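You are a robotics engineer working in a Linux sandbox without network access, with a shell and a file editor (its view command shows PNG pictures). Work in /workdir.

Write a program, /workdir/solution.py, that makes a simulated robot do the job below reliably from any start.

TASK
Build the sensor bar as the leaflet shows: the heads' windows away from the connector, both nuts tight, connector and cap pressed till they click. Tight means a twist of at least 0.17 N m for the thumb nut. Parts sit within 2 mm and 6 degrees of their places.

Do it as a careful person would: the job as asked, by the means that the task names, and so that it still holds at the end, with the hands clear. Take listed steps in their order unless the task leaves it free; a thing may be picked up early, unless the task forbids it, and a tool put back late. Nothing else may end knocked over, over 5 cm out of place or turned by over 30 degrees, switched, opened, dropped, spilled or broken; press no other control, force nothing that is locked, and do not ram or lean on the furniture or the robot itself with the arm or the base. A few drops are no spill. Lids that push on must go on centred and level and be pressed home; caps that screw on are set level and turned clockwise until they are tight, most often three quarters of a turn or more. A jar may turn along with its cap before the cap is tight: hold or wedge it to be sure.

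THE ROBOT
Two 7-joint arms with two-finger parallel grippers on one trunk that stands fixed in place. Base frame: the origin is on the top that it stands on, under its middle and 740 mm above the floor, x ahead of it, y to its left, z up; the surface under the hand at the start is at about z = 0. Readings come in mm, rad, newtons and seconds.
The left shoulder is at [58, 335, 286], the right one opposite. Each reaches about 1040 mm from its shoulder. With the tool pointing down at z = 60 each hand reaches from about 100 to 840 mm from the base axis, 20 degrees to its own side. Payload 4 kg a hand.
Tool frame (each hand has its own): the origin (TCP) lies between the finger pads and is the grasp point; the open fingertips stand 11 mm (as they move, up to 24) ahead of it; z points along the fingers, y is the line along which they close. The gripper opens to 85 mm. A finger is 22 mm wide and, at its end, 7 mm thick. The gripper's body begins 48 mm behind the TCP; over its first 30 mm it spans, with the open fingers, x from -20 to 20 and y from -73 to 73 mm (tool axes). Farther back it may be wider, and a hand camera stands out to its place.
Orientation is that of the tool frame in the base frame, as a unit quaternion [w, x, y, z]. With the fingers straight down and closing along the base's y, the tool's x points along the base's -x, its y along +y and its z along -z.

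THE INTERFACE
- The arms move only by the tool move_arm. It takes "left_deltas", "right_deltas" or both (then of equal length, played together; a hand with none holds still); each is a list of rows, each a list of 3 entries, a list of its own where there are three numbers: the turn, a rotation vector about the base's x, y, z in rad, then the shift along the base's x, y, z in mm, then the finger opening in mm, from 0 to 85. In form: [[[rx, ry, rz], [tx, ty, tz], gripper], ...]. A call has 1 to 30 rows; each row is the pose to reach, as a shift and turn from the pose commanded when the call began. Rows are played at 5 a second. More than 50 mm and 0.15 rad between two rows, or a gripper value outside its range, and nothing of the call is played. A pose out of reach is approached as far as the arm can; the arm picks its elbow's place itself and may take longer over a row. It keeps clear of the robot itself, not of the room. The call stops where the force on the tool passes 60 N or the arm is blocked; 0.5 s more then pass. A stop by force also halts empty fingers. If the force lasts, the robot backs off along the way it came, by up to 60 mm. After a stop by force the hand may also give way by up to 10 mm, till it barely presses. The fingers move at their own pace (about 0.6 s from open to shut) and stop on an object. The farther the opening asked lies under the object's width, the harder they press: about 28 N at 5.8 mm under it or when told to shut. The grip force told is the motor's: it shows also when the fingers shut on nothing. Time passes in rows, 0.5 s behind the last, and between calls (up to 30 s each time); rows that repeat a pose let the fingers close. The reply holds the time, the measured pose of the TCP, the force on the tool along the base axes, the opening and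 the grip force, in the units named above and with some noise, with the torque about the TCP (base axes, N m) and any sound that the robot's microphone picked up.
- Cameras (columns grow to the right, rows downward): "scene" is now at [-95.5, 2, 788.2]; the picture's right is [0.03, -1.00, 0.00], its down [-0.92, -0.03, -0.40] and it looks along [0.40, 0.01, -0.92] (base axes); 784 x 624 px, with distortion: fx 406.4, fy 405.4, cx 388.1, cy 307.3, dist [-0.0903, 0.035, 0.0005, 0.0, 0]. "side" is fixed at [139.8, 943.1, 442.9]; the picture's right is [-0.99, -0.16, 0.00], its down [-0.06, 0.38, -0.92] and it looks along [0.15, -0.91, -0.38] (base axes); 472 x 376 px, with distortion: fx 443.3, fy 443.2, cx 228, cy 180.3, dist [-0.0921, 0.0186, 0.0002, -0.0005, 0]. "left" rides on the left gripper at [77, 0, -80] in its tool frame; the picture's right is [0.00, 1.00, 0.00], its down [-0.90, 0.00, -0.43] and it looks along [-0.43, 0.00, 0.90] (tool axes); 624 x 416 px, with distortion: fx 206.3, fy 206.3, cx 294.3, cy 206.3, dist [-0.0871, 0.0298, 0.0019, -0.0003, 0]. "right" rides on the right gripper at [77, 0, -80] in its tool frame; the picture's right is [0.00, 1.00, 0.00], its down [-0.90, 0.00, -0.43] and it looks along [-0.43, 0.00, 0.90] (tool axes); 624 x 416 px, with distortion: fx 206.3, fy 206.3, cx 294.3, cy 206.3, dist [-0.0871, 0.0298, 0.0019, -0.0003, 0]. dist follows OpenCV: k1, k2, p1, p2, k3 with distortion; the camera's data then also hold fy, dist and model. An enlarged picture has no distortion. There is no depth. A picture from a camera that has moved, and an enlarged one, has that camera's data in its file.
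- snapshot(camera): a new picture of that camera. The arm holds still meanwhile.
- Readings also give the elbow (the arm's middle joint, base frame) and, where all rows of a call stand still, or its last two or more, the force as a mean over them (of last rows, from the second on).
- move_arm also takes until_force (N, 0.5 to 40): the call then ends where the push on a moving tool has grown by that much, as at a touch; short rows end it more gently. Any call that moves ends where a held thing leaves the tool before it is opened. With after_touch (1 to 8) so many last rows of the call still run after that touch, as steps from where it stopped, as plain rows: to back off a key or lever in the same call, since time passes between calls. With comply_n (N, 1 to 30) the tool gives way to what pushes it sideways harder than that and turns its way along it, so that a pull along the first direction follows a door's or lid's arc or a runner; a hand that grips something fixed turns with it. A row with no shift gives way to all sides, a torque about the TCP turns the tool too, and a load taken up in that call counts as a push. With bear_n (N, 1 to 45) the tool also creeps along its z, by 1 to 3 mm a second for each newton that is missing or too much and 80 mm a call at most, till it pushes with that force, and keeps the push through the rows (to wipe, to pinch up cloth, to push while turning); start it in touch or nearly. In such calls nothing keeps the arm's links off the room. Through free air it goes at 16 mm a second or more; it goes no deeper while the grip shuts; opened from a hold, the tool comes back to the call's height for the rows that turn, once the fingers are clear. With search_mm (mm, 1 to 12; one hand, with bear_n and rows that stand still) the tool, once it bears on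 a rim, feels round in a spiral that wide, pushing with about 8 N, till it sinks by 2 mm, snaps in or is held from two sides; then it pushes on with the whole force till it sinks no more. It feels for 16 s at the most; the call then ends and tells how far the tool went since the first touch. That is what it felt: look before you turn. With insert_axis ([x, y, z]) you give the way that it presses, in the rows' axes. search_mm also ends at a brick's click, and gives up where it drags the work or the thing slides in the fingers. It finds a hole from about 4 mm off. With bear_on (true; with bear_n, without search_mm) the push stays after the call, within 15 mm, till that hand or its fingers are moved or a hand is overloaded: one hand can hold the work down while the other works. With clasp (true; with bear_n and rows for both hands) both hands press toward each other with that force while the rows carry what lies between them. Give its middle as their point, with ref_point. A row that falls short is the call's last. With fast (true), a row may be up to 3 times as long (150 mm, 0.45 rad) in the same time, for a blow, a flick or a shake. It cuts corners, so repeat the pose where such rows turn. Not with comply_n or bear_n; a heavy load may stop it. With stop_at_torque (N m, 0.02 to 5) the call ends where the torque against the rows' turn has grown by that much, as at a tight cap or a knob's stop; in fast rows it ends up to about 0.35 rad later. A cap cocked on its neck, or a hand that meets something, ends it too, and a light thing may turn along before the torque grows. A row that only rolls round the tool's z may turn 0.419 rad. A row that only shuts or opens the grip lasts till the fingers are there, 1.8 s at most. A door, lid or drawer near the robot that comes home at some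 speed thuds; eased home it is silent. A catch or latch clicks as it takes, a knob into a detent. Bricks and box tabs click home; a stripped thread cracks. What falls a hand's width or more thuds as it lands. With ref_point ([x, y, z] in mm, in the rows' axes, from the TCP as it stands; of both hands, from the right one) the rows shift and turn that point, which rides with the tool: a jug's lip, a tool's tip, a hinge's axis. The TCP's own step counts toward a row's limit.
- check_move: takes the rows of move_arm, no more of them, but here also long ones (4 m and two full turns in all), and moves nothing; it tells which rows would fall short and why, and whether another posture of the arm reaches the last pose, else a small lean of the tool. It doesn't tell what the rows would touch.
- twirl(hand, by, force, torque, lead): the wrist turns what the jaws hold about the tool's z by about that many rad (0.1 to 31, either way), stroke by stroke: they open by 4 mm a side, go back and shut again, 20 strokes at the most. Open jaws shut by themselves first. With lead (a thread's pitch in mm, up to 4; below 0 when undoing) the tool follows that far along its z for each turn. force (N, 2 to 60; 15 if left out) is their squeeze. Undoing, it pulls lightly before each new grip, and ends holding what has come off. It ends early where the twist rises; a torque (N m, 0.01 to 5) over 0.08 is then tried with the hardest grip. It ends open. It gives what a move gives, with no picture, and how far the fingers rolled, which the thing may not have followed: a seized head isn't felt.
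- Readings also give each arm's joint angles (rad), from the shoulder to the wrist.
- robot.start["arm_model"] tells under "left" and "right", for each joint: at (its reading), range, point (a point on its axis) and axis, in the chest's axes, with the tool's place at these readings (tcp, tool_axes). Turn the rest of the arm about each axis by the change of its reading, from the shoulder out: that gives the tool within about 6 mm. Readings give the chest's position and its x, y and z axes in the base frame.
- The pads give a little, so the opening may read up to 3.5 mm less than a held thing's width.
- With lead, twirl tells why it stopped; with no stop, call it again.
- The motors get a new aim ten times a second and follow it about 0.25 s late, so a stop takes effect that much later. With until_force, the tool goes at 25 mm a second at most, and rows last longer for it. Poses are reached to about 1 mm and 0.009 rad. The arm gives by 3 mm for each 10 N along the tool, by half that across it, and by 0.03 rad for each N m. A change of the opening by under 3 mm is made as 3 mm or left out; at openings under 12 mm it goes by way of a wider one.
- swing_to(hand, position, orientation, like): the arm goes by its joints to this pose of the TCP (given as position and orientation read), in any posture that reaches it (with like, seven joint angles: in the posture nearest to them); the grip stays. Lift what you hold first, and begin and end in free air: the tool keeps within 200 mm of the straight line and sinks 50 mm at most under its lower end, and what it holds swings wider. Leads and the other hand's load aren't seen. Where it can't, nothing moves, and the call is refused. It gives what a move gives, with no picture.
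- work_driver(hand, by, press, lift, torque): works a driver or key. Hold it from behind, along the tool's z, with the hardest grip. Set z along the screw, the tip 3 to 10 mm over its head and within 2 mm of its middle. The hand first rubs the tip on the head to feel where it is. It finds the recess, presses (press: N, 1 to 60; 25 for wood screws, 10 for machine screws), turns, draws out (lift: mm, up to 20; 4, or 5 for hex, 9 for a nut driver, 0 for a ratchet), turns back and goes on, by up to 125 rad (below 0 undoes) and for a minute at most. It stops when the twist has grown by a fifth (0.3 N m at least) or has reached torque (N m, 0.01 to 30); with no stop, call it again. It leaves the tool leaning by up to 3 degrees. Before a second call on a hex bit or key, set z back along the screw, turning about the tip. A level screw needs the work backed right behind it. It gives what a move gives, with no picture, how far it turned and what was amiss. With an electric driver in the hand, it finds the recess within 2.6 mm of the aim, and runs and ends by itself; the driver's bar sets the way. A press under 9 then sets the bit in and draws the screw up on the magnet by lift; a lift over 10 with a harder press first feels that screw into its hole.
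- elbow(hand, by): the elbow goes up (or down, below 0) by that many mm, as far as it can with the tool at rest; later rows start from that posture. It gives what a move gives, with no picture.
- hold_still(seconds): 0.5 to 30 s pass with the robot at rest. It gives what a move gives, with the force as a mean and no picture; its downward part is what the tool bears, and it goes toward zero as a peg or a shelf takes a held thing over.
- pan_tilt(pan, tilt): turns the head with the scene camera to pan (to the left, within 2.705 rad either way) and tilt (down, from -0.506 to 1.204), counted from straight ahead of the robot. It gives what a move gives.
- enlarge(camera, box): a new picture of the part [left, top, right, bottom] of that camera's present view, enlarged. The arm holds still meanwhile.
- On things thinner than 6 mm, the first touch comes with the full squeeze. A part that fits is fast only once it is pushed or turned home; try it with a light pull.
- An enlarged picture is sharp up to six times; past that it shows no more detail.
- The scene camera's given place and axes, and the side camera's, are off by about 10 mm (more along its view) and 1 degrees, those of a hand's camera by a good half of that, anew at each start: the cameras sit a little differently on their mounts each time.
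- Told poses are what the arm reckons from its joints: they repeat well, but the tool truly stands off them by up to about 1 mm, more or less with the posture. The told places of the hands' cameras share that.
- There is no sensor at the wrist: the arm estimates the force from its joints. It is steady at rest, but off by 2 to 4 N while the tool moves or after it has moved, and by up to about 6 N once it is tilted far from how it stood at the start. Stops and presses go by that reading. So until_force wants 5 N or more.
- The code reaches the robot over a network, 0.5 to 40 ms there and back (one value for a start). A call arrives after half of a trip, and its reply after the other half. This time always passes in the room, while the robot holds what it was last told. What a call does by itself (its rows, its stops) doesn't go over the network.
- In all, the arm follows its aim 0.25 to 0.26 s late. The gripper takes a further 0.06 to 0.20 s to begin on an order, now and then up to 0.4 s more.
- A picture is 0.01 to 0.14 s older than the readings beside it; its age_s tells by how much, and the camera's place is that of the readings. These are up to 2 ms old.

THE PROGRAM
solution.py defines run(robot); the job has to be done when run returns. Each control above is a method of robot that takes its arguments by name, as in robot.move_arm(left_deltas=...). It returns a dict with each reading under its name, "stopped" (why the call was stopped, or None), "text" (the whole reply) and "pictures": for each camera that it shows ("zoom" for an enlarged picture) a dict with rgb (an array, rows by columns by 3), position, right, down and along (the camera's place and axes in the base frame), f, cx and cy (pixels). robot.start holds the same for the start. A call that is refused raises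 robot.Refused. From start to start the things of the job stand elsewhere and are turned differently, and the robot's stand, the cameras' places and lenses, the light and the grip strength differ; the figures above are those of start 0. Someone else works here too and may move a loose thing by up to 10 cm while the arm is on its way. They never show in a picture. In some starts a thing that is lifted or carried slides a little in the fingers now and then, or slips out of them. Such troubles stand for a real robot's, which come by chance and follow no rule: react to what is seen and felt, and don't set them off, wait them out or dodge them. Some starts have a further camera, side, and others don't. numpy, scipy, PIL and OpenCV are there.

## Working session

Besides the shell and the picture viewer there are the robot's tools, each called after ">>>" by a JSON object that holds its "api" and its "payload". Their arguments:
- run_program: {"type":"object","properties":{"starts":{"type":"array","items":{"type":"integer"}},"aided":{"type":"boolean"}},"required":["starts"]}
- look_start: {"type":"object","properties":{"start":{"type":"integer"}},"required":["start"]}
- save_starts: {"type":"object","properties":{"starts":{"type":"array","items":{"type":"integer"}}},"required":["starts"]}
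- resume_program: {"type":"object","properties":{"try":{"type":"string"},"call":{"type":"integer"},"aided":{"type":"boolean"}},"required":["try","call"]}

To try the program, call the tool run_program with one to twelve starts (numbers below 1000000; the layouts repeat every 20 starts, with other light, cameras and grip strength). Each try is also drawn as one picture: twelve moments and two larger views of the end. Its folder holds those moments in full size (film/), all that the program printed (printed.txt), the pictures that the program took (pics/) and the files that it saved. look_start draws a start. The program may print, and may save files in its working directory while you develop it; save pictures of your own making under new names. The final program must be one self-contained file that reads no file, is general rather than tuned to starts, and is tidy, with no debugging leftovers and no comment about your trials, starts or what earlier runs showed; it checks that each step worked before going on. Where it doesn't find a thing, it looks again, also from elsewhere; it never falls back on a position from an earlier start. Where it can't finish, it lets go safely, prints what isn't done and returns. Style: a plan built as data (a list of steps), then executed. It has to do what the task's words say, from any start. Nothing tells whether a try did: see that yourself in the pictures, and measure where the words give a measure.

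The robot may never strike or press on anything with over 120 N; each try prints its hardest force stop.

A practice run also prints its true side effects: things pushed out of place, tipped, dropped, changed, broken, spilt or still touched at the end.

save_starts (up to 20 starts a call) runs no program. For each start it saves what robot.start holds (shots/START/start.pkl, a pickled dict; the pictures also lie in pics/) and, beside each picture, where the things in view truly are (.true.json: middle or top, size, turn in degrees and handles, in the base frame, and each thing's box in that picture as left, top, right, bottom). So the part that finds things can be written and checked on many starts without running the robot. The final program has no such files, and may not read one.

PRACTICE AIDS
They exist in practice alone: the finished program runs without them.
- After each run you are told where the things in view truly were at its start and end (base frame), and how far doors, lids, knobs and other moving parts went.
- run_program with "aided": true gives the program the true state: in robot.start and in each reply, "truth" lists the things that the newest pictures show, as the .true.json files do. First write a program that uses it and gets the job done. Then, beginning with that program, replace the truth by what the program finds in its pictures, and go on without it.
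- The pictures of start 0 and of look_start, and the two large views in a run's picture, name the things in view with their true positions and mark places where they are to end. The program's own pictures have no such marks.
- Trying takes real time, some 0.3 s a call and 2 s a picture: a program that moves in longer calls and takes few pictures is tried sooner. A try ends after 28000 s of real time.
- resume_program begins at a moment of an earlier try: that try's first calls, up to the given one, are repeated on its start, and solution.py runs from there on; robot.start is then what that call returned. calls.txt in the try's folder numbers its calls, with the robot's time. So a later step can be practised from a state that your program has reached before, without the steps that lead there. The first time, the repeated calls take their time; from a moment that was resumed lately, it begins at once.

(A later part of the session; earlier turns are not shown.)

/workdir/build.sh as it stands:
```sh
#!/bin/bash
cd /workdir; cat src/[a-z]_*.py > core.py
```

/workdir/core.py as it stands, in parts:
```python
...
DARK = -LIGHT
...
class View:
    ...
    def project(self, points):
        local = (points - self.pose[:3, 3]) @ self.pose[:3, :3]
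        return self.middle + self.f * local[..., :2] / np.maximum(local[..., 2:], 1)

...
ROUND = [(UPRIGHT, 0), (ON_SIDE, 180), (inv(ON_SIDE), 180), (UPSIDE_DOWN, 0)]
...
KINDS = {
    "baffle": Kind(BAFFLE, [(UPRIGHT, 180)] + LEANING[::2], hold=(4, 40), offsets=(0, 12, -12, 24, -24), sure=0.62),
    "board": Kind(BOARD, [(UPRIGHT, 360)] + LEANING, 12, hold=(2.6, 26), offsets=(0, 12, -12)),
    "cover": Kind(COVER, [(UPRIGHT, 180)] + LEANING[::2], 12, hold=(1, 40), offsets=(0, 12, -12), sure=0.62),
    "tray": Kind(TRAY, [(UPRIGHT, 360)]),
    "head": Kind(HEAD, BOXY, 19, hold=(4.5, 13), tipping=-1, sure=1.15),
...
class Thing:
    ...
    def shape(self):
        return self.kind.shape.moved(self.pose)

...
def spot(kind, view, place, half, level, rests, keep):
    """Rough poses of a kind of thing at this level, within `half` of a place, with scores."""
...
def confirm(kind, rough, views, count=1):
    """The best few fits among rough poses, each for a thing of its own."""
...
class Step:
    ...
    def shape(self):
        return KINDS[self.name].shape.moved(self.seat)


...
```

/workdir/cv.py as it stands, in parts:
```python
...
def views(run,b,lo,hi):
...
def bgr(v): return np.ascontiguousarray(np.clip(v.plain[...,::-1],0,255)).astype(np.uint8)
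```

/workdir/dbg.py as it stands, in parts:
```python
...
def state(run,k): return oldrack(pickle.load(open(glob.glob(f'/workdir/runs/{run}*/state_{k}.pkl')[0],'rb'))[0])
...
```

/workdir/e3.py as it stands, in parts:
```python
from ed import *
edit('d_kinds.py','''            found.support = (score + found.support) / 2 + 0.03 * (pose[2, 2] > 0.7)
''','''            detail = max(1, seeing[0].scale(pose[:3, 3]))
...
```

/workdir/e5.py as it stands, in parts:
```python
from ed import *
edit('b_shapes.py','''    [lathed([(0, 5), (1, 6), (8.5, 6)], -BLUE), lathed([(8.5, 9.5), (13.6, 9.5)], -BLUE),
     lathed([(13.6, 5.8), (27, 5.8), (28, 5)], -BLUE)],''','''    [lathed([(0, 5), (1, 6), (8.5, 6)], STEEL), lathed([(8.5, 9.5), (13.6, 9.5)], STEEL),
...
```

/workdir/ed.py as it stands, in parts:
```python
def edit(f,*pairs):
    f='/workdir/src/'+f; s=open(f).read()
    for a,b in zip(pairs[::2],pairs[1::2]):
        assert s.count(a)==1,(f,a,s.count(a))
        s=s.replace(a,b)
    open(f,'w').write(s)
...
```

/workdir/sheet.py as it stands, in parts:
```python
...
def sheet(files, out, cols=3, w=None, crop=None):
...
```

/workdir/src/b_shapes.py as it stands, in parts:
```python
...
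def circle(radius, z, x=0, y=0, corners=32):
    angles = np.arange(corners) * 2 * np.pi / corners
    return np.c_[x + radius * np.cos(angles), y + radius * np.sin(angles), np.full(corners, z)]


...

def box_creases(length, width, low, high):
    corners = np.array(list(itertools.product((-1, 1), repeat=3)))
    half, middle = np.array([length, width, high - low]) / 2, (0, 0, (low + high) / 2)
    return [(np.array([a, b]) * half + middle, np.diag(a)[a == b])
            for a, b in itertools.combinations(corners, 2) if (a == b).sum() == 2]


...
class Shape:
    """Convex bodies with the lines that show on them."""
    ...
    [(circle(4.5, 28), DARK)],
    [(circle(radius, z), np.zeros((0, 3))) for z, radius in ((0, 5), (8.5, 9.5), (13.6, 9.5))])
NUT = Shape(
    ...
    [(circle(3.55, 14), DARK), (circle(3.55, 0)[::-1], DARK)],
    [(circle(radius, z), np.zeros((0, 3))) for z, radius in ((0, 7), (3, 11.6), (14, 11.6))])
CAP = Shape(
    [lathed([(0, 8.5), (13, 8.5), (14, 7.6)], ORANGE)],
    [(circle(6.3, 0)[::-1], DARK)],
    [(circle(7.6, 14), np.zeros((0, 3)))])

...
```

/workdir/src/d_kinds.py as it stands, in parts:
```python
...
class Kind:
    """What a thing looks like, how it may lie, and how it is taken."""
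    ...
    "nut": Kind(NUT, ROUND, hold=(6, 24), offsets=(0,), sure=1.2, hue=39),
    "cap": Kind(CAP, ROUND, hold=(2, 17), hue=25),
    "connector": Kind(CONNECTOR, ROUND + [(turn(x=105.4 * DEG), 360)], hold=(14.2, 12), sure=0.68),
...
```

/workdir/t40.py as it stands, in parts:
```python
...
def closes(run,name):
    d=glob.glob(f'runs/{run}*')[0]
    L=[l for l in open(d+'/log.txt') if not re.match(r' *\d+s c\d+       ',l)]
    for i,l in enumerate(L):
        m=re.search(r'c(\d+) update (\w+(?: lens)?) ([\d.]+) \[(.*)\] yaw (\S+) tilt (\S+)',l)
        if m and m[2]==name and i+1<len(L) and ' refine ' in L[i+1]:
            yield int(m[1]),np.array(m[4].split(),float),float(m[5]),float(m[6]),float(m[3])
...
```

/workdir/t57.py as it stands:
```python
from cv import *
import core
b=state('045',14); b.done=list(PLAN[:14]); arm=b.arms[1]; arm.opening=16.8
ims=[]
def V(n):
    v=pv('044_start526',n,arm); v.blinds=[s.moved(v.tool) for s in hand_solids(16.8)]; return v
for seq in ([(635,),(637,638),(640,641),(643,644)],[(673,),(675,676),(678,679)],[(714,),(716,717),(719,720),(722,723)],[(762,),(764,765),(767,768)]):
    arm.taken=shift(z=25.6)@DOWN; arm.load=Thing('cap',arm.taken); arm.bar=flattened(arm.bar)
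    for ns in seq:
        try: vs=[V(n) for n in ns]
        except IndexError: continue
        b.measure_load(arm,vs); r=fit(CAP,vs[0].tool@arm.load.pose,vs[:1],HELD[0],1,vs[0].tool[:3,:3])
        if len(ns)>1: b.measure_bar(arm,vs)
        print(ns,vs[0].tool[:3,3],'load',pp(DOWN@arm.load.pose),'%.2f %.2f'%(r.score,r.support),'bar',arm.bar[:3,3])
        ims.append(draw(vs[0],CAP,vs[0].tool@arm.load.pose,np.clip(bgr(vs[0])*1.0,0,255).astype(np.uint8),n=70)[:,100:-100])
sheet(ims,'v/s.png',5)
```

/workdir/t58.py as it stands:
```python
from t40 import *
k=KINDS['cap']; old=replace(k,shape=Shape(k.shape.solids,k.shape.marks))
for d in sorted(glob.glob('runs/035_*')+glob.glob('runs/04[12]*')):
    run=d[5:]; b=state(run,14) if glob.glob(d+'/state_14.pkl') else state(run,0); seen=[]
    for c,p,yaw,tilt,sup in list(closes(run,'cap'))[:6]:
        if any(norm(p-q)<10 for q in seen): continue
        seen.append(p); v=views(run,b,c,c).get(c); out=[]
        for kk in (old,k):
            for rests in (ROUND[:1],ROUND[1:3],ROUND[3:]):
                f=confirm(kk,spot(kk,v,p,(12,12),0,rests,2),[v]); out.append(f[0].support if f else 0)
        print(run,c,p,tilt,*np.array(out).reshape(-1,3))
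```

```bash
cd /workdir; cat src/h_hands.py src/i_plan.py
```

```text
# ---------------------------------------------------------------- grasps

LEANS = (-44 * DEG, 56 * DEG)           # how far the tool can lean with its fingertips at the bench
SLANTING = (0, 15, -15, 30, -30)        # the leans, in degrees, at which a thing is taken to be moved
TIPPING = (55, 50, 45, -35, -40, -45)   # the leans, in degrees, at which a thing is taken to be stood up


@dataclass
class Grasp:
    tool: np.ndarray        # the tool's pose when the fingers have shut
    width: float
    lean_after: float       # the tool's lean when it sets the thing down again
    cost: float
    opening: float = 0

    def way_in(self):
        """Where the tool starts, and where it pauses to look."""
        near = self.tool @ shift(z=-35)
        return [shift(z=70) @ near, near]


def level_way(yaw):
    return np.array([np.cos(yaw), np.sin(yaw), 0])


def tool_at(tips, yaw, lean, width, offset=0):
    """The tool with its fingertips' middle over a point, and their lower corner at its height."""
    lifted = shift(z=np.sin(abs(lean)) * FINGER + np.sin(lean) * -offset)
    return lifted @ above(tips, yaw, lean) @ shift(offset, 0, -fingertip(width))


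def slants(kind, leans, offsets):
    """Pairs of a lean and an offset that keep the fingers' lower corner by a thing's middle, with costs."""
    for lean, offset in itertools.product(np.array(leans) * DEG, offsets):
        aside = offset + np.clip(16 * lean, -8, 8)
        if kind.long or abs(aside) < 9 and FINGER * np.sin(abs(lean)) - aside * np.sin(lean) < 2.5:
            yield lean, aside, 0.4 * abs(offset) + 12 * abs(lean)


def proper_grasps(thing, leans):
    """Grasps from above that hold an upright thing where it is meant to be held."""
    kind = thing.kind
    tips, width = kind.hold
    for yaw in np.arange(0, 360, 180 if kind.repeat else 15) * DEG:
        for lean, aside, cost in slants(kind, leans, kind.offsets):
            yield Grasp(thing.pose @ tool_at((0, 0, tips), yaw, lean, width, aside), width, lean, cost)


def loose_grasps(thing, leans):
    """Grasps from above and any side, to get a thing out of a tight spot however it lies."""
    kind, points = thing.kind, thing.shape.points
    first = heading(thing.pose, 2 * (abs(thing.pose[2, 2]) < 0.7))
    for yaw, rise in itertools.product(first + np.arange(0, 360, 180 if kind.long else 15) * DEG, (1.5, 4.5)):
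        width = np.ptp(points @ level_way(yaw + 90 * DEG))
        for lean, aside, cost in slants(kind, leans, np.multiply(OFFSETS, 5 if kind.long else 1)):
            tool = tool_at((*thing.middle[:2], thing.level + rise), yaw, lean, width, aside)
            load = replace(thing, pose=inv(tool) @ thing.pose)
            yield Grasp(tool, width, lean, cost + rise + 20 * angle_between(squared(load, 1), load.pose))


def tipping_grasps(thing, leans):
    """Slanting grasps that tip a thing by about a quarter turn toward standing upright."""
    kind, points, lying = thing.kind, thing.shape.points, thing.pose[2, 2] > -0.7
    droop = -np.arcsin(thing.pose[2, 2]) if lying else 0
    if abs(droop) > 20 * DEG or -0.96 < thing.pose[2, 2] < -0.7:
        return
    height = kind.tipping + 12 * np.sin(droop) if lying else min(kind.tipping, 0)
    aheads = [heading(thing.pose, 2) + np.pi] if lying else (
        heading(thing.pose) + np.arange(0, 360, 180 if kind.repeat else 30) * DEG)
    for ahead, lean in itertools.product(aheads, np.array(leans) * DEG):
        way = level_way(ahead)
        width = np.ptp(points @ level_way(ahead + 90 * DEG))
        tips = thing.middle + way * (((points - thing.middle) @ way).max() - height - FINGER * np.cos(lean))
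        tips[2] = thing.level + 1
        after = lean - np.sign(lean) * (90 * DEG + droop)
        if abs(after - np.clip(after, *LEANS)) < 8 * DEG:
            yield Grasp(tool_at(tips, ahead + np.pi * (lean > 0), lean, width), width, after,
                        20 * min(abs(lean - 55 * DEG), abs(lean + 25 * DEG)))


def pivot(point, lean):
    """A turn about the y direction through a point."""
    return frame(point) @ turn(y=lean) @ frame(-point)


def squared(thing, axis):
    """A thing's pose, turned about its middle till it lies flush against a plane across this axis."""
    normal = thing.pose[axis, :3]
    flat = thing.kind.repeat or abs(normal[2]) > 0.7
    face = thing.pose[:3, :3] @ unit(normal * (abs(normal) == abs(normal).max() if flat else (1, 1, 0)))
    spin = unit(np.cross(face, np.eye(3)[axis])) * np.arccos(min(1, face[axis]))
    return nudge(frame(thing.middle), np.r_[0, 0, 0, spin]) @ frame(-thing.middle) @ thing.pose


def landing(arm):
    """The pose in which the load will rest at the origin, and that of the tool that sets it down."""
    load = arm.load
    rest = squared(replace(load, pose=above((0, 0, 0), 0, arm.lean) @ load.pose), 2)
    rest = load.kind.lying(frame(axes=rest[:3, :3]))
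    tool = rest @ inv(load.pose)
    lean = np.arctan2(-tool[0, 2], -tool[2, 2])
    tool = turn(y=np.clip(lean, *LEANS) - lean) @ tool
    lowest = min(carry(tool, load.shape.points)[:, 2].min(),
                 carry(tool, hand_points(arm.opening)[0])[:, 2].min() - 0.8)
    return rest, shift(z=-lowest) @ tool


# ---------------------------------------------------------------- handling

# How unsure the pose of a small and of a long thing in the fingers is, in the tool's axes.
HELD = (0.3, 0.2, 1, 0, 0.012, 0), (1.5, 0.7, 1.5, 0.01, 0.04, 0.01)
# How it may have slid there, from the likeliest on: across the fingers, downward, and about their grip.
SLIDES = [([0], [0], [0]), ([0], [-3, 3, 6, 9], [0]), ([0, -5, 5], [0, 4, 8], [0, -0.2, 0.2, -0.4, 0.4])]


class Fitter(Bench):
    """Takes things up and puts them in their places."""

    def passages(self, room, poses, hand):
        """Postures at the first pose from which the tool can move on through the others."""
        for start in room.arm.postures(poses[0]):
            joints = start
            for pose in poses:
                joints = room.arm.solve(pose, joints)
                if joints is None or room.spare(joints, hand) < 0:
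                    break
            else:
                yield start

    def roomy(self, thing, grasps, arm):
        """The grasps that have room, each as far open as fits, the best first."""
        room, failed, options = self.room(arm, thing), self.failures_at(thing), []
        for grasp in grasps:
            for margin in (5, 2.5):
                opening = grasp.width + 2 * margin
                gap = min(room.gap(carry(grasp.tool, points), needs)
                          for points, needs in map(hand_points, (opening, grasp.width)))
                if gap > 0:
                    failures = sum(angle_between(grasp.tool, tool) < 0.5 for tool in failed)
                    cost = grasp.cost - margin - min(gap, 4) + angle_between(grasp.tool, arm.pose)
                    options.append(replace(grasp, opening=opening, cost=cost + 6 * failures))
                    break
        return sorted(options, key=lambda grasp: grasp.cost)

    def feasible(self, thing, arms, grasps):
        """Those of the grasps that these arms can make, the best first: arm, grasp, first posture."""
        grasps = self.roomy(thing, grasps, arms[0]) if arms else []
        for arm in arms:
            room = self.room(arm, thing)
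            for grasp in grasps:
                poses = grasp.way_in() + [grasp.tool, shift(z=60) @ grasp.tool]
                for joints in itertools.islice(self.passages(room, poses, hand_points(grasp.opening)), 2):
                    yield arm, grasp, joints

    def onward_grasps(self, thing, placers, leans=TIPPING):
        """Grasps that take an upright thing to the bar, or that tip any other."""
        arms = self.nearest_arms(thing.middle)
        if thing.upright:
            return self.feasible(thing, [arm for arm in arms if arm in placers], proper_grasps(thing, [0]))
        return self.feasible(thing, arms, tipping_grasps(thing, leans))

    def other_grasps(self, thing):
        """Grasps that only serve to put a thing somewhere else."""
        arms = self.nearest_arms(thing.middle)
        if thing.upright:
            yield from self.feasible(thing, arms, proper_grasps(thing, SLANTING))
        yield from self.feasible(thing, arms, loose_grasps(thing, SLANTING))

    def reach_for(self, grasps):
        """Brings a hand over the first of these grasps that it has a way to; gives arm and grasp, or None."""
        for arm, grasp, joints in itertools.islice(grasps, 12):
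            with contextlib.suppress(NoWay):
                arm.grip(grasp.opening)
                self.enter(arm, [joints])
                return arm, grasp
        return None

    def take(self, thing, arm, grasp):
        """Takes hold of the thing that the hand is over."""
        self.failures.append(grasp.tool)
        views = [arm.look(around(thing.shape, 12))]
        arm.go(grasp.way_in()[1], until_force=12)
        views.append(arm.look(around(thing.shape, 12)))
        views = [view.behind(self.solids(thing)) for view in views]
        found = refine(thing, views if thing.kind.long else views[1:])
        if fit(thing.kind.shape, found.pose, views[1:], LYING, 1).score < 0.33:
            raise Trouble(f"the {thing.name} isn't where it was")
        tool = found.pose @ inv(thing.pose) @ grasp.tool
        arm.go(tool @ shift(z=-22), until_force=8)
        arm.go(tool, 4, until_force=8)
        arm.grip(0)
        load = Thing(thing.name, inv(arm.pose) @ found.pose)
        load.pose = shift(y=-load.middle[1]) @ squared(load, 1)
        if not min(thing.kind.hold[1], np.ptp(load.shape.points[:, 1])) - 4.5 < arm.opening < grasp.width + 2.5:
            raise Trouble(f"the fingers have missed the {thing.name}")
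        if thing.upright and not thing.kind.repeat:
            load.pose = load.pose @ turn(z=-heading(DOWN @ load.pose))
        self.things.remove(thing)
        self.failures.pop()
        arm.load, arm.taken, arm.held, arm.lean = load, load.pose, arm.opening, grasp.lean_after

    def view_load(self, arm):
        return arm.look(carry(arm.pose, around(arm.load.shape, 12)))

    def measure_load(self, arm, views):
        """Finds out how the load sits in the fingers."""
        load, tool = arm.load, views[0].tool
        views = views if load.kind.long else views[:1]
        found = Fit(tool @ arm.taken, 0, -1)
        for slides in SLIDES:
            slack = HELD[load.kind.long or slides is SLIDES[-1]]
            guesses = [shift(z=-drop) @ tool @ shift(x) @ pivot(load.middle, lean) @ arm.taken
                       for x, drop, lean in itertools.product(*slides)]
            best = max((fit(load.kind.shape, guess, views, slack, 3, tool[:3, :3]) for guess in guesses), key=SUPPORT)
            if best.support > found.support + 0.15:
                found = best
            if found.score > 0.55:
                break
        if found.score < 0.3:
            raise Trouble(f"the {load.name} isn't seen in the fingers")
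        load.pose = inv(tool) @ found.pose
        if load.kind.long:
            arm.taken = load.pose

    def let_go(self, arm, pose):
        """Leaves the load, which comes to lie in this pose."""
        self.things.insert(0, Thing(arm.load.name, pose))
        arm.release()

    def free_places(self, arm, tool):
        """Frames on the bare bench with room all round, the handiest for this tool pose first."""
        grid = np.array([(x, self.bar[1, 3] + y, 6) for x in range(120, 541, 30) for y in range(-540, 541, 30)])
        strain = np.array([abs(norm(grid[:, :2] - one.foot[:2], axis=1) - 440) for one in self.arms])
        costs = 0.1 * strain[self.arms.index(arm)] + 0.04 * norm(grid - arm.pose[:3, 3], axis=1)
        solids, places = self.solids(), []
        for yaw in np.arange(0, 360, 30) * DEG:
            line = grid[:, None] + np.outer(np.linspace(-0.5, 0.5, 9), arm.load.kind.size * level_way(yaw))
            free = np.min([solid.distance(line.reshape(-1, 3)) for solid in solids], 0).reshape(-1, 9).min(1)
            total = costs + 12 * angle_between(turn(z=yaw) @ tool, arm.pose) - 0.6 * np.minimum(free, 75)
            places += [(cost, shift(x, y) @ turn(z=yaw)) for cost, (x, y, _) in zip(total[free > 30], grid[free > 30])]
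        return [place for _, place in sorted(places, key=operator.itemgetter(0))]

    def set_aside(self, arm, placers):
        """Sets the load down on the bare bench, where it is easy to take for one of these arms."""
        room, options = self.room(arm), []
        rest, tool = landing(arm)
        back = tool @ shift(z=-30)
        for place in self.free_places(arm, tool):
            if sum(apart(place, other) < 70 for other, _ in options) < 2:
                poses = [place @ pose for pose in (shift(z=50) @ tool, tool, back, shift(z=60) @ back)]
                joints = next(self.passages(room, poses, hand_points(arm.opening + 10)), None)
                onward = self.onward_grasps(Thing(arm.load.name, place @ rest), placers, TIPPING[:1])
                if joints is not None and any(onward):
                    options.append((place, joints))
            if len(options) == 8:
                break
        options.sort(key=lambda option: arm.effort(option[1]) // 1)
        place = options[self.convey(arm, [joints for _, joints in options])][0]
        with contextlib.suppress(Trouble):
            self.measure_load(arm, [self.view_load(arm)])
        rest, tool = landing(arm)
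        arm.go(shift(z=10) @ place @ tool, 10, until_force=8)
        arm.slide(shift(z=-0.6) @ place @ tool, 2, until_force=5)
        self.let_go(arm, place @ rest)

    # at the bar

    def placers(self, step):
        """The arms that reach a step's seat."""
        tips = carry(self.bar @ step.seat, (0, 0, KINDS[step.name].hold[0] + 24))
        return [arm for arm in self.arms if all(
            any(True for _ in arm.postures(above(tips + (0, 0, rise), heading(self.bar) + yaw)))
            for rise in (0, 110) for yaw in (0, np.pi))]

    def measure_bar(self, arm, views, but=None):
        """Finds out where the bar stands by this arm's reckoning; tells whether it is seen."""
        if arm.load:
            views = [view.behind(arm.load.shape.moved(view.tool).solids) for view in views]
        found = fit(self.built(but), arm.bar, views, (1.5, 1.5, 1, 0.003, 0.003, 0.005), 2.5)
        if found.score > 0.3:
            arm.bar = found.pose
        return found.score > 0.3

    def view_seat(self, arm, step, high):
        """Views of the whole bar, and close up of a seat with what is up to this high over it."""
        kind = KINDS[step.name]
        end = np.sign(carry(inv(self.bar) @ arm.pose, CAMERA[:3, 3])[0]) * STUDS[1]
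        close = area((end, 0), (35, 35), 0, high) if kind.long else area((0, 0), (24, 24), 0, high)
        return [arm.look(carry(self.bar @ step.seat, close)),
                arm.look(carry(self.bar, area((15, 0), (140, 45), 0, 60)))]

    def approach(self, arm, step):
        """Carries the load to over its seat, or beside it if it would hide the bar; gives the seat."""
        load, room = arm.load, self.room(arm)
        seats = [step.seat @ turn(z=yaw * DEG) for yaw in range(0, 360, load.kind.repeat or 180)]
        seats.sort(key=lambda seat: -(seat @ inv(load.pose))[0, 0] * step.seat[0, 3])
        options = []
        for seat, aside in itertools.product(seats, (-55, 55) if load.kind.long else (0,)):
            poses = [arm.bar @ shift(0, y, step.rise + z) @ seat @ inv(load.pose)
                     for y, z in ((aside, 25), (0, 12), (0, 4))]
            options += [(seat, joints) for joints in itertools.islice(
                self.passages(room, poses, hand_points(arm.opening)), 2)]
        if not step.seat[0, 3]:
            options.sort(key=lambda option: arm.effort(option[1]))
        return options[self.convey(arm, [joints for _, joints in options])][0]

    def line_up(self, arm, step):
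        """Brings the load exactly over its seat; gives the tool's pose that seats it."""
        arm.bar = flattened(arm.bar)
        load, seat = arm.load, self.approach(arm, step)
        high = step.rise + 12 + load.kind.shape.points[:, 2].max()
        views = self.view_seat(arm, step, high) if load.kind.long else [self.view_load(arm)]
        self.measure_load(arm, views)
        seen = load.kind.long and self.measure_bar(arm, views)
        goal = arm.bar @ seat @ inv(load.pose)
        arm.go(shift(z=step.rise + 12) @ goal, 15, until_force=8)
        for _ in range(4):
            views = self.view_seat(arm, step, high)
            self.measure_load(arm, views)
            seen = self.measure_bar(arm, views) or seen
            last, goal = goal, arm.bar @ seat @ inv(load.pose)
            arm.go(shift(z=step.rise + 12) @ goal)
            if apart(last, goal) < 1.5 and angle_between(last, goal) < 0.02:
                break
        if not seen:
            raise Trouble("the bar isn't seen")
        return goal

    def put_in(self, arm, step):
        """Lowers the load into its seat, as far as it goes without force."""
        for _ in range(3):
            goal = self.line_up(arm, step)
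            arm.go(shift(z=step.rise + 4) @ goal, 4, until_force=8)
            arm.slide(shift(z=step.stop - 1) @ goal, 2, until_force=8)
            if arm.pose[2, 3] - goal[2, 3] > step.stop + 1.5:
                arm.bear(10, search_mm=2)
            if arm.clicked or arm.pose[2, 3] - goal[2, 3] < step.stop + np.clip((step.rise - step.stop) / 2, 1.5, 3):
                return goal
            arm.go(shift(z=step.rise + 15) @ goal, 10)
        raise Trouble(f"the {step.name} doesn't go in")

    def sits(self, arm, step):
        """Whether this arm's camera sees a step's part in its place."""
        shape = KINDS[step.name].shape
        views = self.view_seat(arm, step, shape.points[:, 2].max())
        seen = self.measure_bar(arm, [view.behind(step.shape.moved(arm.bar).solids) for view in views], step)
        views = [view.behind(self.built(step).moved(arm.bar).solids) for view in views]
        seat = arm.bar @ step.seat
        found = fit(shape, seat, views, (1, 1, 0.5, 0.02, 0.02, 0.04), 3)
        due, shown = (views[0].project(carry(pose, shape.points)) for pose in (seat, found.pose))
        miss = norm(shown - due, axis=1) / views[0].scale(carry(seat, shape.points))
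        return seen and found.score > 0.3 and miss.max() < 2

    def inspect(self, step):
        """Whether a step's part is seen in its place, from one side or another."""
        place = carry(self.bar @ step.seat, KINDS[step.name].shape.points).max(0)
        place[:2] = (self.bar @ step.seat)[:2, 3]
        for side in range(2):
            with contextlib.suppress(NoWay):
                if self.sits(self.face(place, 230, side), step):
                    return True
        return False

    def fetch(self, step):
        """Gets a step's part into a hand, upright; gives the arm."""
        placers = self.placers(step)
        for _ in range(5):
            thing = self.locate(step.name)
            onward = self.reach_for(self.onward_grasps(thing, placers))
            found = onward or self.reach_for(self.other_grasps(thing))
            if not found:
                self.failures.append(frame(thing.middle))
                raise Trouble(f"no hand can get at the {step.name}")
            arm, grasp = found
            self.take(thing, arm, grasp)
            if onward and thing.upright:
                return arm
            self.set_aside(arm, placers)
        raise Trouble(f"the {step.name} won't come to hand")

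    def do(self, step):
        """Fetches a step's part, fits it, and makes sure that it sits."""
        arm = self.fetch(step)
        arm.clicked = False
        goal = arm.bar @ step.seat @ inv(arm.load.pose)
        if not (step.finish and apart(arm.pose, goal) < step.stop + 3):     # else it is half fitted already
            goal = self.put_in(arm, step)
        if step.finish:
            step.finish(arm, goal)
        self.done.append(step)
        arm.release()
        if not (self.sits(arm, step) or self.inspect(step)):
            self.reject(step)

    def reject(self, step):
        """Counts a part as loose again; not one that has been made fast, as that would lift the bar."""
        if not step.finish:
            self.done.remove(step)
            self.things.insert(0, Thing(step.name, self.bar @ step.seat))
        raise Trouble(f"the {step.name} isn't seen in its place")

    def look_over(self, coming):
        """Checks the small parts that lie loose in the bar, while the long one that is to cover them is aside."""
        if KINDS[coming.name].long and any(thing.name == coming.name and thing.level < 15 for thing in self.things):
            for step in itertools.takewhile(lambda step: not KINDS[step.name].long, self.done[::-1]):
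                if not step.finish and not self.inspect(step):
                    self.reject(step)

    def recover(self, carrying):
        """Empties the hands and lifts them clear; a load is carried to the bench, or else put down where it is."""
        for arm in self.arms:
            load = arm.load
            if load and arm.opening < arm.held - 4:
                arm.load, self.lost[load.name] = None, carry(arm.pose, load.middle)
            elif load and carrying and arm.order == 0:
                self.set_aside(arm, self.arms)
            elif load:
                if arm.order == 0:
                    arm.slide(shift(z=-arm.pose[2, 3]) @ arm.aim, 4, until_force=6)
                self.let_go(arm, arm.pose @ load.pose)
            if arm not in self.parked:
                arm.grip(max(arm.order, min(OPEN, arm.opening + 8)))
                arm.slide(shift(z=max(0, 130 - arm.pose[2, 3])) @ arm.aim, 15, until_force=15)


# ---------------------------------------------------------------- the job

def press(arm, goal):
    """Presses the load home till it clicks."""
    for force in (18, 26, 36):
        if not arm.clicked:
            arm.bear(force)
    if not arm.clicked:
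        raise Trouble(f"the {arm.load.name} doesn't click")


def screw(arm, goal):
    """Turns the load down its thread till it is tight: 0.17 N m, and more if the grip allows."""
    for enough in [0.21] * 8 + [0.18] * 2:
        if arm.twirl(0.25) >= enough:
            return
        arm.go(frame(goal[:3, 3] + (0, 0, 1), arm.aim[:3, :3]), 4, until_force=8)
    raise Trouble(f"the {arm.load.name} doesn't get tight")


@dataclass(eq=False)
class Step:
    name: str               # the part
    seat: np.ndarray        # its place in the bar's frame
    entry: float            # the height at which it meets what guides it there
    stop: float = 0         # how far over its seat it comes to rest by itself
    finish: object = None   # what takes it the rest of the way

    @property
    def rise(self):
        return self.entry - self.seat[2, 3]

    @property
    def shape(self):
        return KINDS[self.name].shape.moved(self.seat)


PLAN = [
    Step("board", shift(0, 0, BASE_TOP), STUD_TOP),
    *[Step("head", shift(x, 0, 26), 29) for x in POCKETS],
    Step("connector", shift(SOCKET, 0, 12.3), 21, 3, press),
    Step("baffle", shift(0, 0, 21), STUD_TOP),
    *[Step(f"{colour} lens", shift(x, 0, 40), 45)
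      for colour, x in zip(("red", "green", "yellow", "purple"), SEATS)],
    Step("cover", shift(0, 0, 45), STUD_TOP),
    *[Step("nut", shift(x, 0, 53), STUD_TOP, 6, screw) for x in STUDS],
    Step("cap", shift(SOCKET, 0, 30), 41, 5, press),
]
TRIES = 8       # for each step


def work(fitter):
    """Goes through the plan; a step that fails is cleared up and tried again."""
    tries = collections.Counter()
    while fitter.to_do():
        step = fitter.to_do()[0]
        tries[step] += 1
        if tries[step] > TRIES:
            raise Trouble(f"the {step.name} has failed {TRIES} times")
        try:
            fitter.look_over(step)
            fitter.do(step)
        except Trouble as trouble:
            print(f"Trouble with the {step.name}: {trouble}.")
            persist(fitter.recover, (True, True, False))


def run(robot):
    fitter = Fitter(robot)
    try:
        persist(fitter.survey, (0, 30))
        work(fitter)
    except Trouble as trouble:
        print(f"Giving up: {trouble}.")
    finally:
        with contextlib.suppress(Trouble):
            persist(fitter.recover, (True, False))
            for arm in fitter.arms:
                fitter.park(arm)
        left = ", ".join(step.name for step in fitter.to_do())
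        print(f"Not fitted: {left}." if left else "The sensor bar is built.")
```

```bash
cd /workdir; cat t40.py; cat cv.py; cat sheet.py; ls runs | tail -30
```

```text
from cv import *
import core
def closes(run,name):
    d=glob.glob(f'runs/{run}*')[0]
    L=[l for l in open(d+'/log.txt') if not re.match(r' *\d+s c\d+       ',l)]
    for i,l in enumerate(L):
        m=re.search(r'c(\d+) update (\w+(?: lens)?) ([\d.]+) \[(.*)\] yaw (\S+) tilt (\S+)',l)
        if m and m[2]==name and i+1<len(L) and ' refine ' in L[i+1]:
            yield int(m[1]),np.array(m[4].split(),float),float(m[5]),float(m[6]),float(m[3])
if __name__=='__main__':
  k=KINDS['nut']
  for d in sorted(glob.glob('runs/03[35]_*')):
    run=d[5:]; b=state(run,0)
    for c,p,yaw,tilt,sup in list(closes(run,'nut'))[:3]:
        V=views(run,b,c-1,c); out=[]
        for v in V.values():
            for rest in (ROUND[0],ROUND[3]):
                r=spot(k,v,p,(9,9),0,[rest],2); f=confirm(k,r,[v])
                out.append('%.2f/%.2f'%(f[0].support,fit(NUT,f[0].pose,[v],LYING,4).score) if f else '-')
        print(run,c,p,tilt,sup,out)
from dbg import *
def views(run,b,lo,hi):
    d=glob.glob(f'/workdir/runs/{run}*')[0]
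    calls=[l.split() for l in open(d+'/calls.txt')]
    fs=sorted(glob.glob(d+'/pics/*_zoom.json'),key=lambda f:int(f.split('/')[-1].split('_')[0]))
    en=[int(c[0]) for c in calls if c[3]=='enlarge']
    side={}
    for l in open(d+'/log.txt'):
        m=re.match(r' *\d+s c(\d+) +(move_arm|swing_to) (left|right)',l)
        if m: side[int(m[1])]=m[3]
    for l in open(d+'/log.txt'):
        if 'REFUSED' in l: k=int(l.split()[1][1:]); en=[c+(c>=k) for c in en]
    out={}; en=en[len(en)-len(fs):]
    for c,f in zip(en,fs):
        if lo<=c<=hi:
            k=max([s for s in side if s<c],default=None); arm=b.arms[side.get(k)=='right']
            out[c]=pv(run,int(f.split('/')[-1].split('_')[0]),arm)
    return out
def bgr(v): return np.ascontiguousarray(np.clip(v.plain[...,::-1],0,255)).astype(np.uint8)
import sys, cv2, numpy as np
def sheet(files, out, cols=3, w=None, crop=None):
    ims=[cv2.imread(f) if isinstance(f,str) else f for f in files]
    if crop: ims=[i[crop[1]:crop[3],crop[0]:crop[2]] for i in ims]
    if w: ims=[cv2.resize(i,(w,int(i.shape[0]*w/i.shape[1])),interpolation=cv2.INTER_AREA if w<i.shape[1] else cv2.INTER_CUBIC) for i in ims]
    H=max(i.shape[0] for i in ims); W=max(i.shape[1] for i in ims)
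    rows=(len(ims)+cols-1)//cols
    S=np.zeros((rows*H,cols*W,3),np.uint8)
    for k,i in enumerate(ims):
        i=i.copy()
        if isinstance(files[k],str): cv2.putText(i,'/'.join(files[k].split('/')[-3:]),(3,12),0,0.4,(0,255,255),1)
        S[k//cols*H:k//cols*H+i.shape[0],k%cols*W:k%cols*W+i.shape[1]]=i
    cv2.imwrite(out,S)
if __name__=='__main__':
    sheet(sys.argv[4:],sys.argv[1],int(sys.argv[2]),int(sys.argv[3]) or None)
035_start324
035_start328
035_start330
035_start333
035_start335
035_start337
035_start338
035_start339
036_start337
037_start337
038_start401
038_start406
038_start412
038_start417
039_start401
040_start401
041_start401
042_start417
043_start406
044_start500
044_start501
044_start507
044_start512
044_start522
044_start523
044_start525
044_start526
044_start529
044_start531
045_start526
```

```bash
cd /workdir; export OMP_NUM_THREADS=1 OPENBLAS_NUM_THREADS=1; time python3 t58.py
```

```text
035_start324 621 [ 160.19 -146.65    0.  ] 0.0 [1.19 0.81 0.89] [1.58 1.02 0.89]
035_start328 717 [ 442.9  -355.42    0.  ] 0.0 [1.18 0.74 0.81] [1.55 0.92 0.81]
035_start330 628 [ 169.5  -184.37    0.  ] 0.0 [1.19 0.83 0.88] [1.56 1.05 0.88]
035_start333 666 [ 272.13 -532.53    0.  ] 0.0 [1.2  0.76 0.99] [1.5  0.83 0.99]
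035_start335 889 [439.99 -40.03   0.  ] 0.0 [1.17 0.76 0.97] [1.57 1.04 0.97]
035_start338 870 [ 482.46 -349.47    0.  ] 0.0 [1.19 0.78 0.89] [1.59 0.98 0.89]
035_start339 642 [228.09 -86.85   0.  ] 0.0 [1.19 0.86 1.02] [1.58 1.1  1.02]
041_start401 1189 [ 448.68 -238.64    0.  ] 0.0 [1.19 0.71 1.  ] [1.55 0.85 1.  ]
041_start401 1211 [ 376.03 -114.64   14.  ] 180.0 [1.18 0.83 1.49] [1.53 0.97 1.49]
041_start401 1234 [ 419.89 -108.15    8.5 ] 90.0 [0.56 1.07 0.  ] [0.73 1.1  0.  ]
041_start401 1258 [420.15 -82.64   0.  ] 0.0 [1.18 0.71 0.96] [1.56 0.82 0.96]
042_start417 1267 [420.44 -93.67   0.  ] 0.0 [1.18 0.84 0.95] [1.67 1.05 0.95]
042_start417 1312 [299.79 -93.03   8.5 ] 90.0 [0.45 0.84 0.  ] [0.56 1.07 0.  ]
042_start417 1340 [ 150.96 -116.6     0.  ] 0.0 [1.2  0.77 0.86] [1.6  0.98 0.86]
real	0m11.981s
user	0m11.840s
sys	0m0.124s
```

```bash
cd /workdir; export OMP_NUM_THREADS=1 OPENBLAS_NUM_THREADS=1; cat > t59.py <<'E'
from t40 import *
k=KINDS['cap']; Z=np.zeros((0,3))
S=k.shape.solids
var={'old':Shape(S,k.shape.marks),
 'top':k.shape,
 'both':Shape(S,k.shape.marks,[(circle(7.6,14),Z),(circle(8.5,0),Z)]),
 'both2':Shape(S,[(circle(6.3,0)[::-1],2*DARK)],[(circle(7.6,14),Z),(circle(8.5,0),Z)]),
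 'bothN':Shape(S,[(circle(6.3,0)[::-1],DARK)],[(circle(7.6,14),np.array([[0,0,1.]])),(circle(8.5,0),np.array([[0,0,-1.]]))]),
}
print(*var)
ims=[]
for d in sorted(glob.glob('runs/035_*')+glob.glob('runs/04[12]*')):
    run=d[5:]; b=state(run,14) if glob.glob(d+'/state_14.pkl') else state(run,0); seen=[]
    for c,p,yaw,tilt,sup in list(closes(run,'cap'))[:6]:
        if any(norm(p-q)<10 for q in seen): continue
        seen.append(p); v=views(run,b,c,c).get(c); out=[]
        for sh in var.values():
            kk=replace(k,shape=sh)
            for rests in (ROUND[:1],ROUND[1:3],ROUND[3:]):
                f=confirm(kk,spot(kk,v,p,(12,12),0,rests,2),[v]); out.append(f[0].support if f else 0)
        print(run,c,tilt,*np.array(out).reshape(-1,3))
        x,y=v.project(p+(0,0,0)).astype(int); im=bgr(v); ims.append(cv2.resize(im[max(0,y-110):y+110,max(0,x-110):x+110],(220,220)))
sheet(ims,'v/s.png',7)
E
time python3 t59.py
```

```text
old top both both2 bothN
035_start324 621 0.0 [1.19 0.81 0.89] [1.58 1.02 0.89] [1.97 1.11 1.45] [1.97 1.12 1.47] [1.58 0.93 1.45]
035_start328 717 0.0 [1.18 0.74 0.81] [1.55 0.92 0.81] [1.82 1.06 1.47] [1.82 1.1  1.52] [1.55 0.83 1.47]
035_start330 628 0.0 [1.19 0.83 0.88] [1.56 1.05 0.88] [1.93 1.14 1.43] [1.93 1.19 1.45] [1.56 0.94 1.43]
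035_start333 666 0.0 [1.2  0.76 0.99] [1.5  0.83 0.99] [1.87 1.04 1.45] [1.87 1.04 1.49] [1.5  0.9  1.45]
035_start335 889 0.0 [1.17 0.76 0.97] [1.57 1.04 0.97] [1.92 1.12 1.46] [1.92 1.2  1.52] [1.57 0.89 1.46]
035_start338 870 0.0 [1.19 0.78 0.89] [1.59 0.98 0.89] [1.89 1.08 1.5 ] [1.89 1.13 1.57] [1.59 0.94 1.5 ]
035_start339 642 0.0 [1.19 0.86 1.02] [1.58 1.1  1.02] [1.98 1.27 1.48] [1.98 1.34 1.57] [1.58 1.03 1.48]
041_start401 1189 0.0 [1.19 0.71 1.  ] [1.55 0.85 1.  ] [1.94 0.99 1.52] [1.94 0.99 1.55] [1.55 0.72 1.52]
041_start401 1211 180.0 [1.18 0.83 1.49] [1.53 0.97 1.49] [1.86 1.02 2.19] [1.86 1.11 2.2 ] [1.53 0.95 2.19]
041_start401 1234 90.0 [0.56 1.07 0.  ] [0.73 1.1  0.  ] [0.77 1.47 0.  ] [0.77 1.47 0.  ] [0.73 1.5  0.  ]
041_start401 1258 0.0 [1.18 0.71 0.96] [1.56 0.82 0.96] [1.94 0.94 1.47] [1.94 0.94 1.5 ] [1.56 0.79 1.47]
042_start417 1267 0.0 [1.18 0.84 0.95] [1.67 1.05 0.95] [2.02 1.21 1.48] [2.02 1.26 1.51] [1.67 0.94 1.48]
042_start417 1312 90.0 [0.45 0.84 0.  ] [0.56 1.07 0.  ] [0.49 1.21 0.  ] [0.49 1.21 0.  ] [0.56 0.99 0.  ]
042_start417 1340 0.0 [1.2  0.77 0.86] [1.6  0.98 0.86] [1.93 1.06 1.46] [1.93 1.09 1.49] [1.6  0.89 1.46]
real	0m31.010s
user	0m30.748s
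sys	0m0.232s
```

View /workdir/v/s.png

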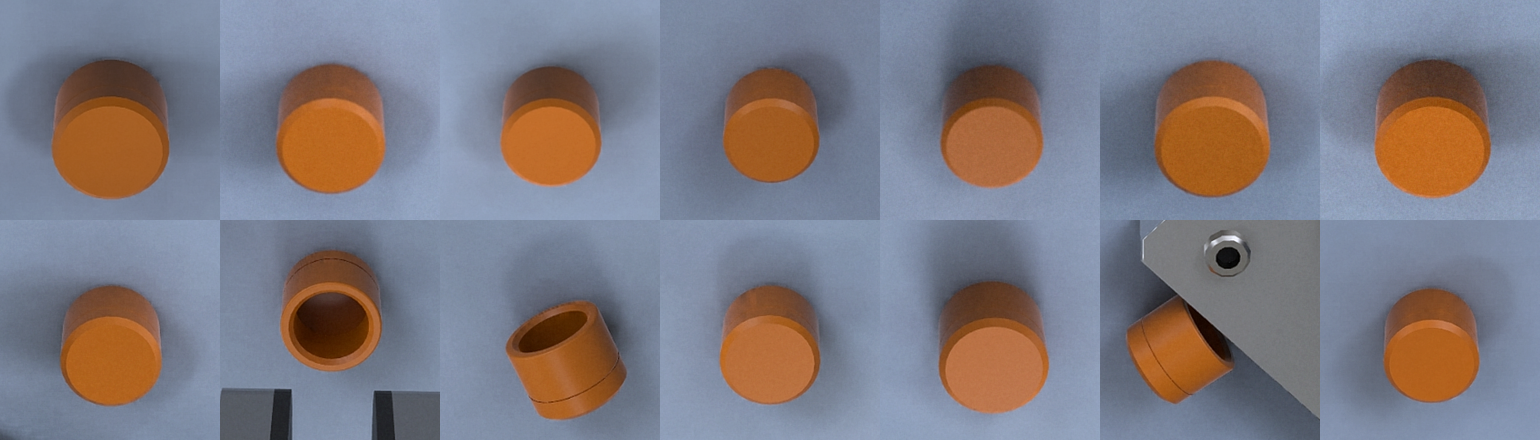

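```bash
cd /workdir; export OMP_NUM_THREADS=1 OPENBLAS_NUM_THREADS=1; python3 - <<'E'
from ed import *
edit('b_shapes.py','''    [(circle(6.3, 0)[::-1], DARK)],
    [(circle(7.6, 14), np.zeros((0, 3)))])''','''    [(circle(6.3, 0)[::-1], DARK)],
    round_creases((0, 8.5), (14, 7.6)))''',
'''    [(circle(radius, z), np.zeros((0, 3))) for z, radius in ((0, 5), (8.5, 9.5), (13.6, 9.5))])''','''    round_creases((0, 5), (8.5, 9.5), (13.6, 9.5)))''',
'''    [(circle(radius, z), np.zeros((0, 3))) for z, radius in ((0, 7), (3, 11.6), (14, 11.6))])''','''    round_creases((0, 7), (3, 11.6), (14, 11.6)))''',
'''def box_creases(''','''def round_creases(*rings):
    return [(circle(radius, z), np.zeros((0, 3))) for z, radius in rings]


def box_creases(''')
edit('d_kinds.py','"cap": Kind(CAP, ROUND, hold=(2, 17), hue=25)','"cap": Kind(CAP, ROUND, hold=(2, 17), sure=1, hue=25)')
E
cat ed.py | head -30; ./build.sh; python3 t57.py
```

```text
def edit(f,*pairs):
    f='/workdir/src/'+f; s=open(f).read()
    for a,b in zip(pairs[::2],pairs[1::2]):
        assert s.count(a)==1,(f,a,s.count(a))
        s=s.replace(a,b)
    open(f,'w').write(s)
def cut(f,a,b,new):
    f='/workdir/src/'+f; s=open(f).read(); i=s.index(a); j=s.index(b,i) if b else len(s)
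    open(f,'w').write(s[:i]+new+s[j:])
(635,) [314.54 -45.88 111.32] load [  0.04   0.2  -25.92] yaw 0.0 tilt 0.9 0.84 1.26 bar [315.26  64.25   0.  ]
(637, 638) [315.56 -37.83  67.51] load [  0.86   0.16 -27.16] yaw -0.0 tilt 0.7 0.96 1.48 bar [314.7  64.2  -0.4]
(640, 641) [315.72 -36.5   71.46] load [  0.67   0.15 -26.94] yaw -0.0 tilt 0.6 0.96 1.48 bar [314.77  64.    -0.73]
(643, 644) [315.24 -36.2   71.63] load [  0.73   0.15 -26.99] yaw -0.0 tilt 0.6 0.95 1.47 bar [314.49  64.17  -1.13]
(673,) [314.14 -45.77 110.72] load [ -0.12   0.2  -25.7 ] yaw 0.0 tilt 0.8 0.85 1.27 bar [314.49  64.17   0.  ]
(675, 676) [315.54 -38.01  68.04] load [  0.42   0.14 -26.67] yaw 0.0 tilt 0.4 0.94 1.43 bar [315.04  64.15  -0.2 ]
(678, 679) [315.84 -39.79  74.13] load [ -0.11   0.19 -25.57] yaw -0.0 tilt 1.2 0.96 1.47 bar [314.69  64.13  -0.42]
(714,) [314.28 -45.73 112.05] load [ -0.57   0.22 -26.21] yaw -0.0 tilt 0.6 0.85 1.28 bar [314.69  64.13   0.  ]
(716, 717) [315.11 -43.    71.86] load [ -0.67   0.21 -26.16] yaw -0.0 tilt 0.5 0.92 1.40 bar [314.85  64.58  -0.11]
(719, 720) [315.91 -36.79  71.19] load [  0.05   0.17 -27.23] yaw -0.0 tilt 0.4 0.95 1.45 bar [314.68  64.16   0.05]
(722, 723) [315.18 -36.73  72.75] load [  0.05   0.18 -27.2 ] yaw 0.0 tilt 0.4 0.93 1.43 bar [314.76  64.19  -0.25]
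(762,) [315.06 -46.46 110.94] load [  0.41   0.23 -25.47] yaw -0.0 tilt 0.6 0.85 1.27 bar [314.76  64.19   0.  ]
(764, 765) [314.51 -44.91  74.68] load [  0.17   0.29 -25.27] yaw 0.0 tilt 0.6 0.97 1.48 bar [314.85  64.41   0.02]
(767, 768) [314.55 -44.87  77.12] load [  0.11   0.27 -25.3 ] yaw 0.0 tilt 0.3 0.90 1.36 bar [314.74  64.27   0.16]
```

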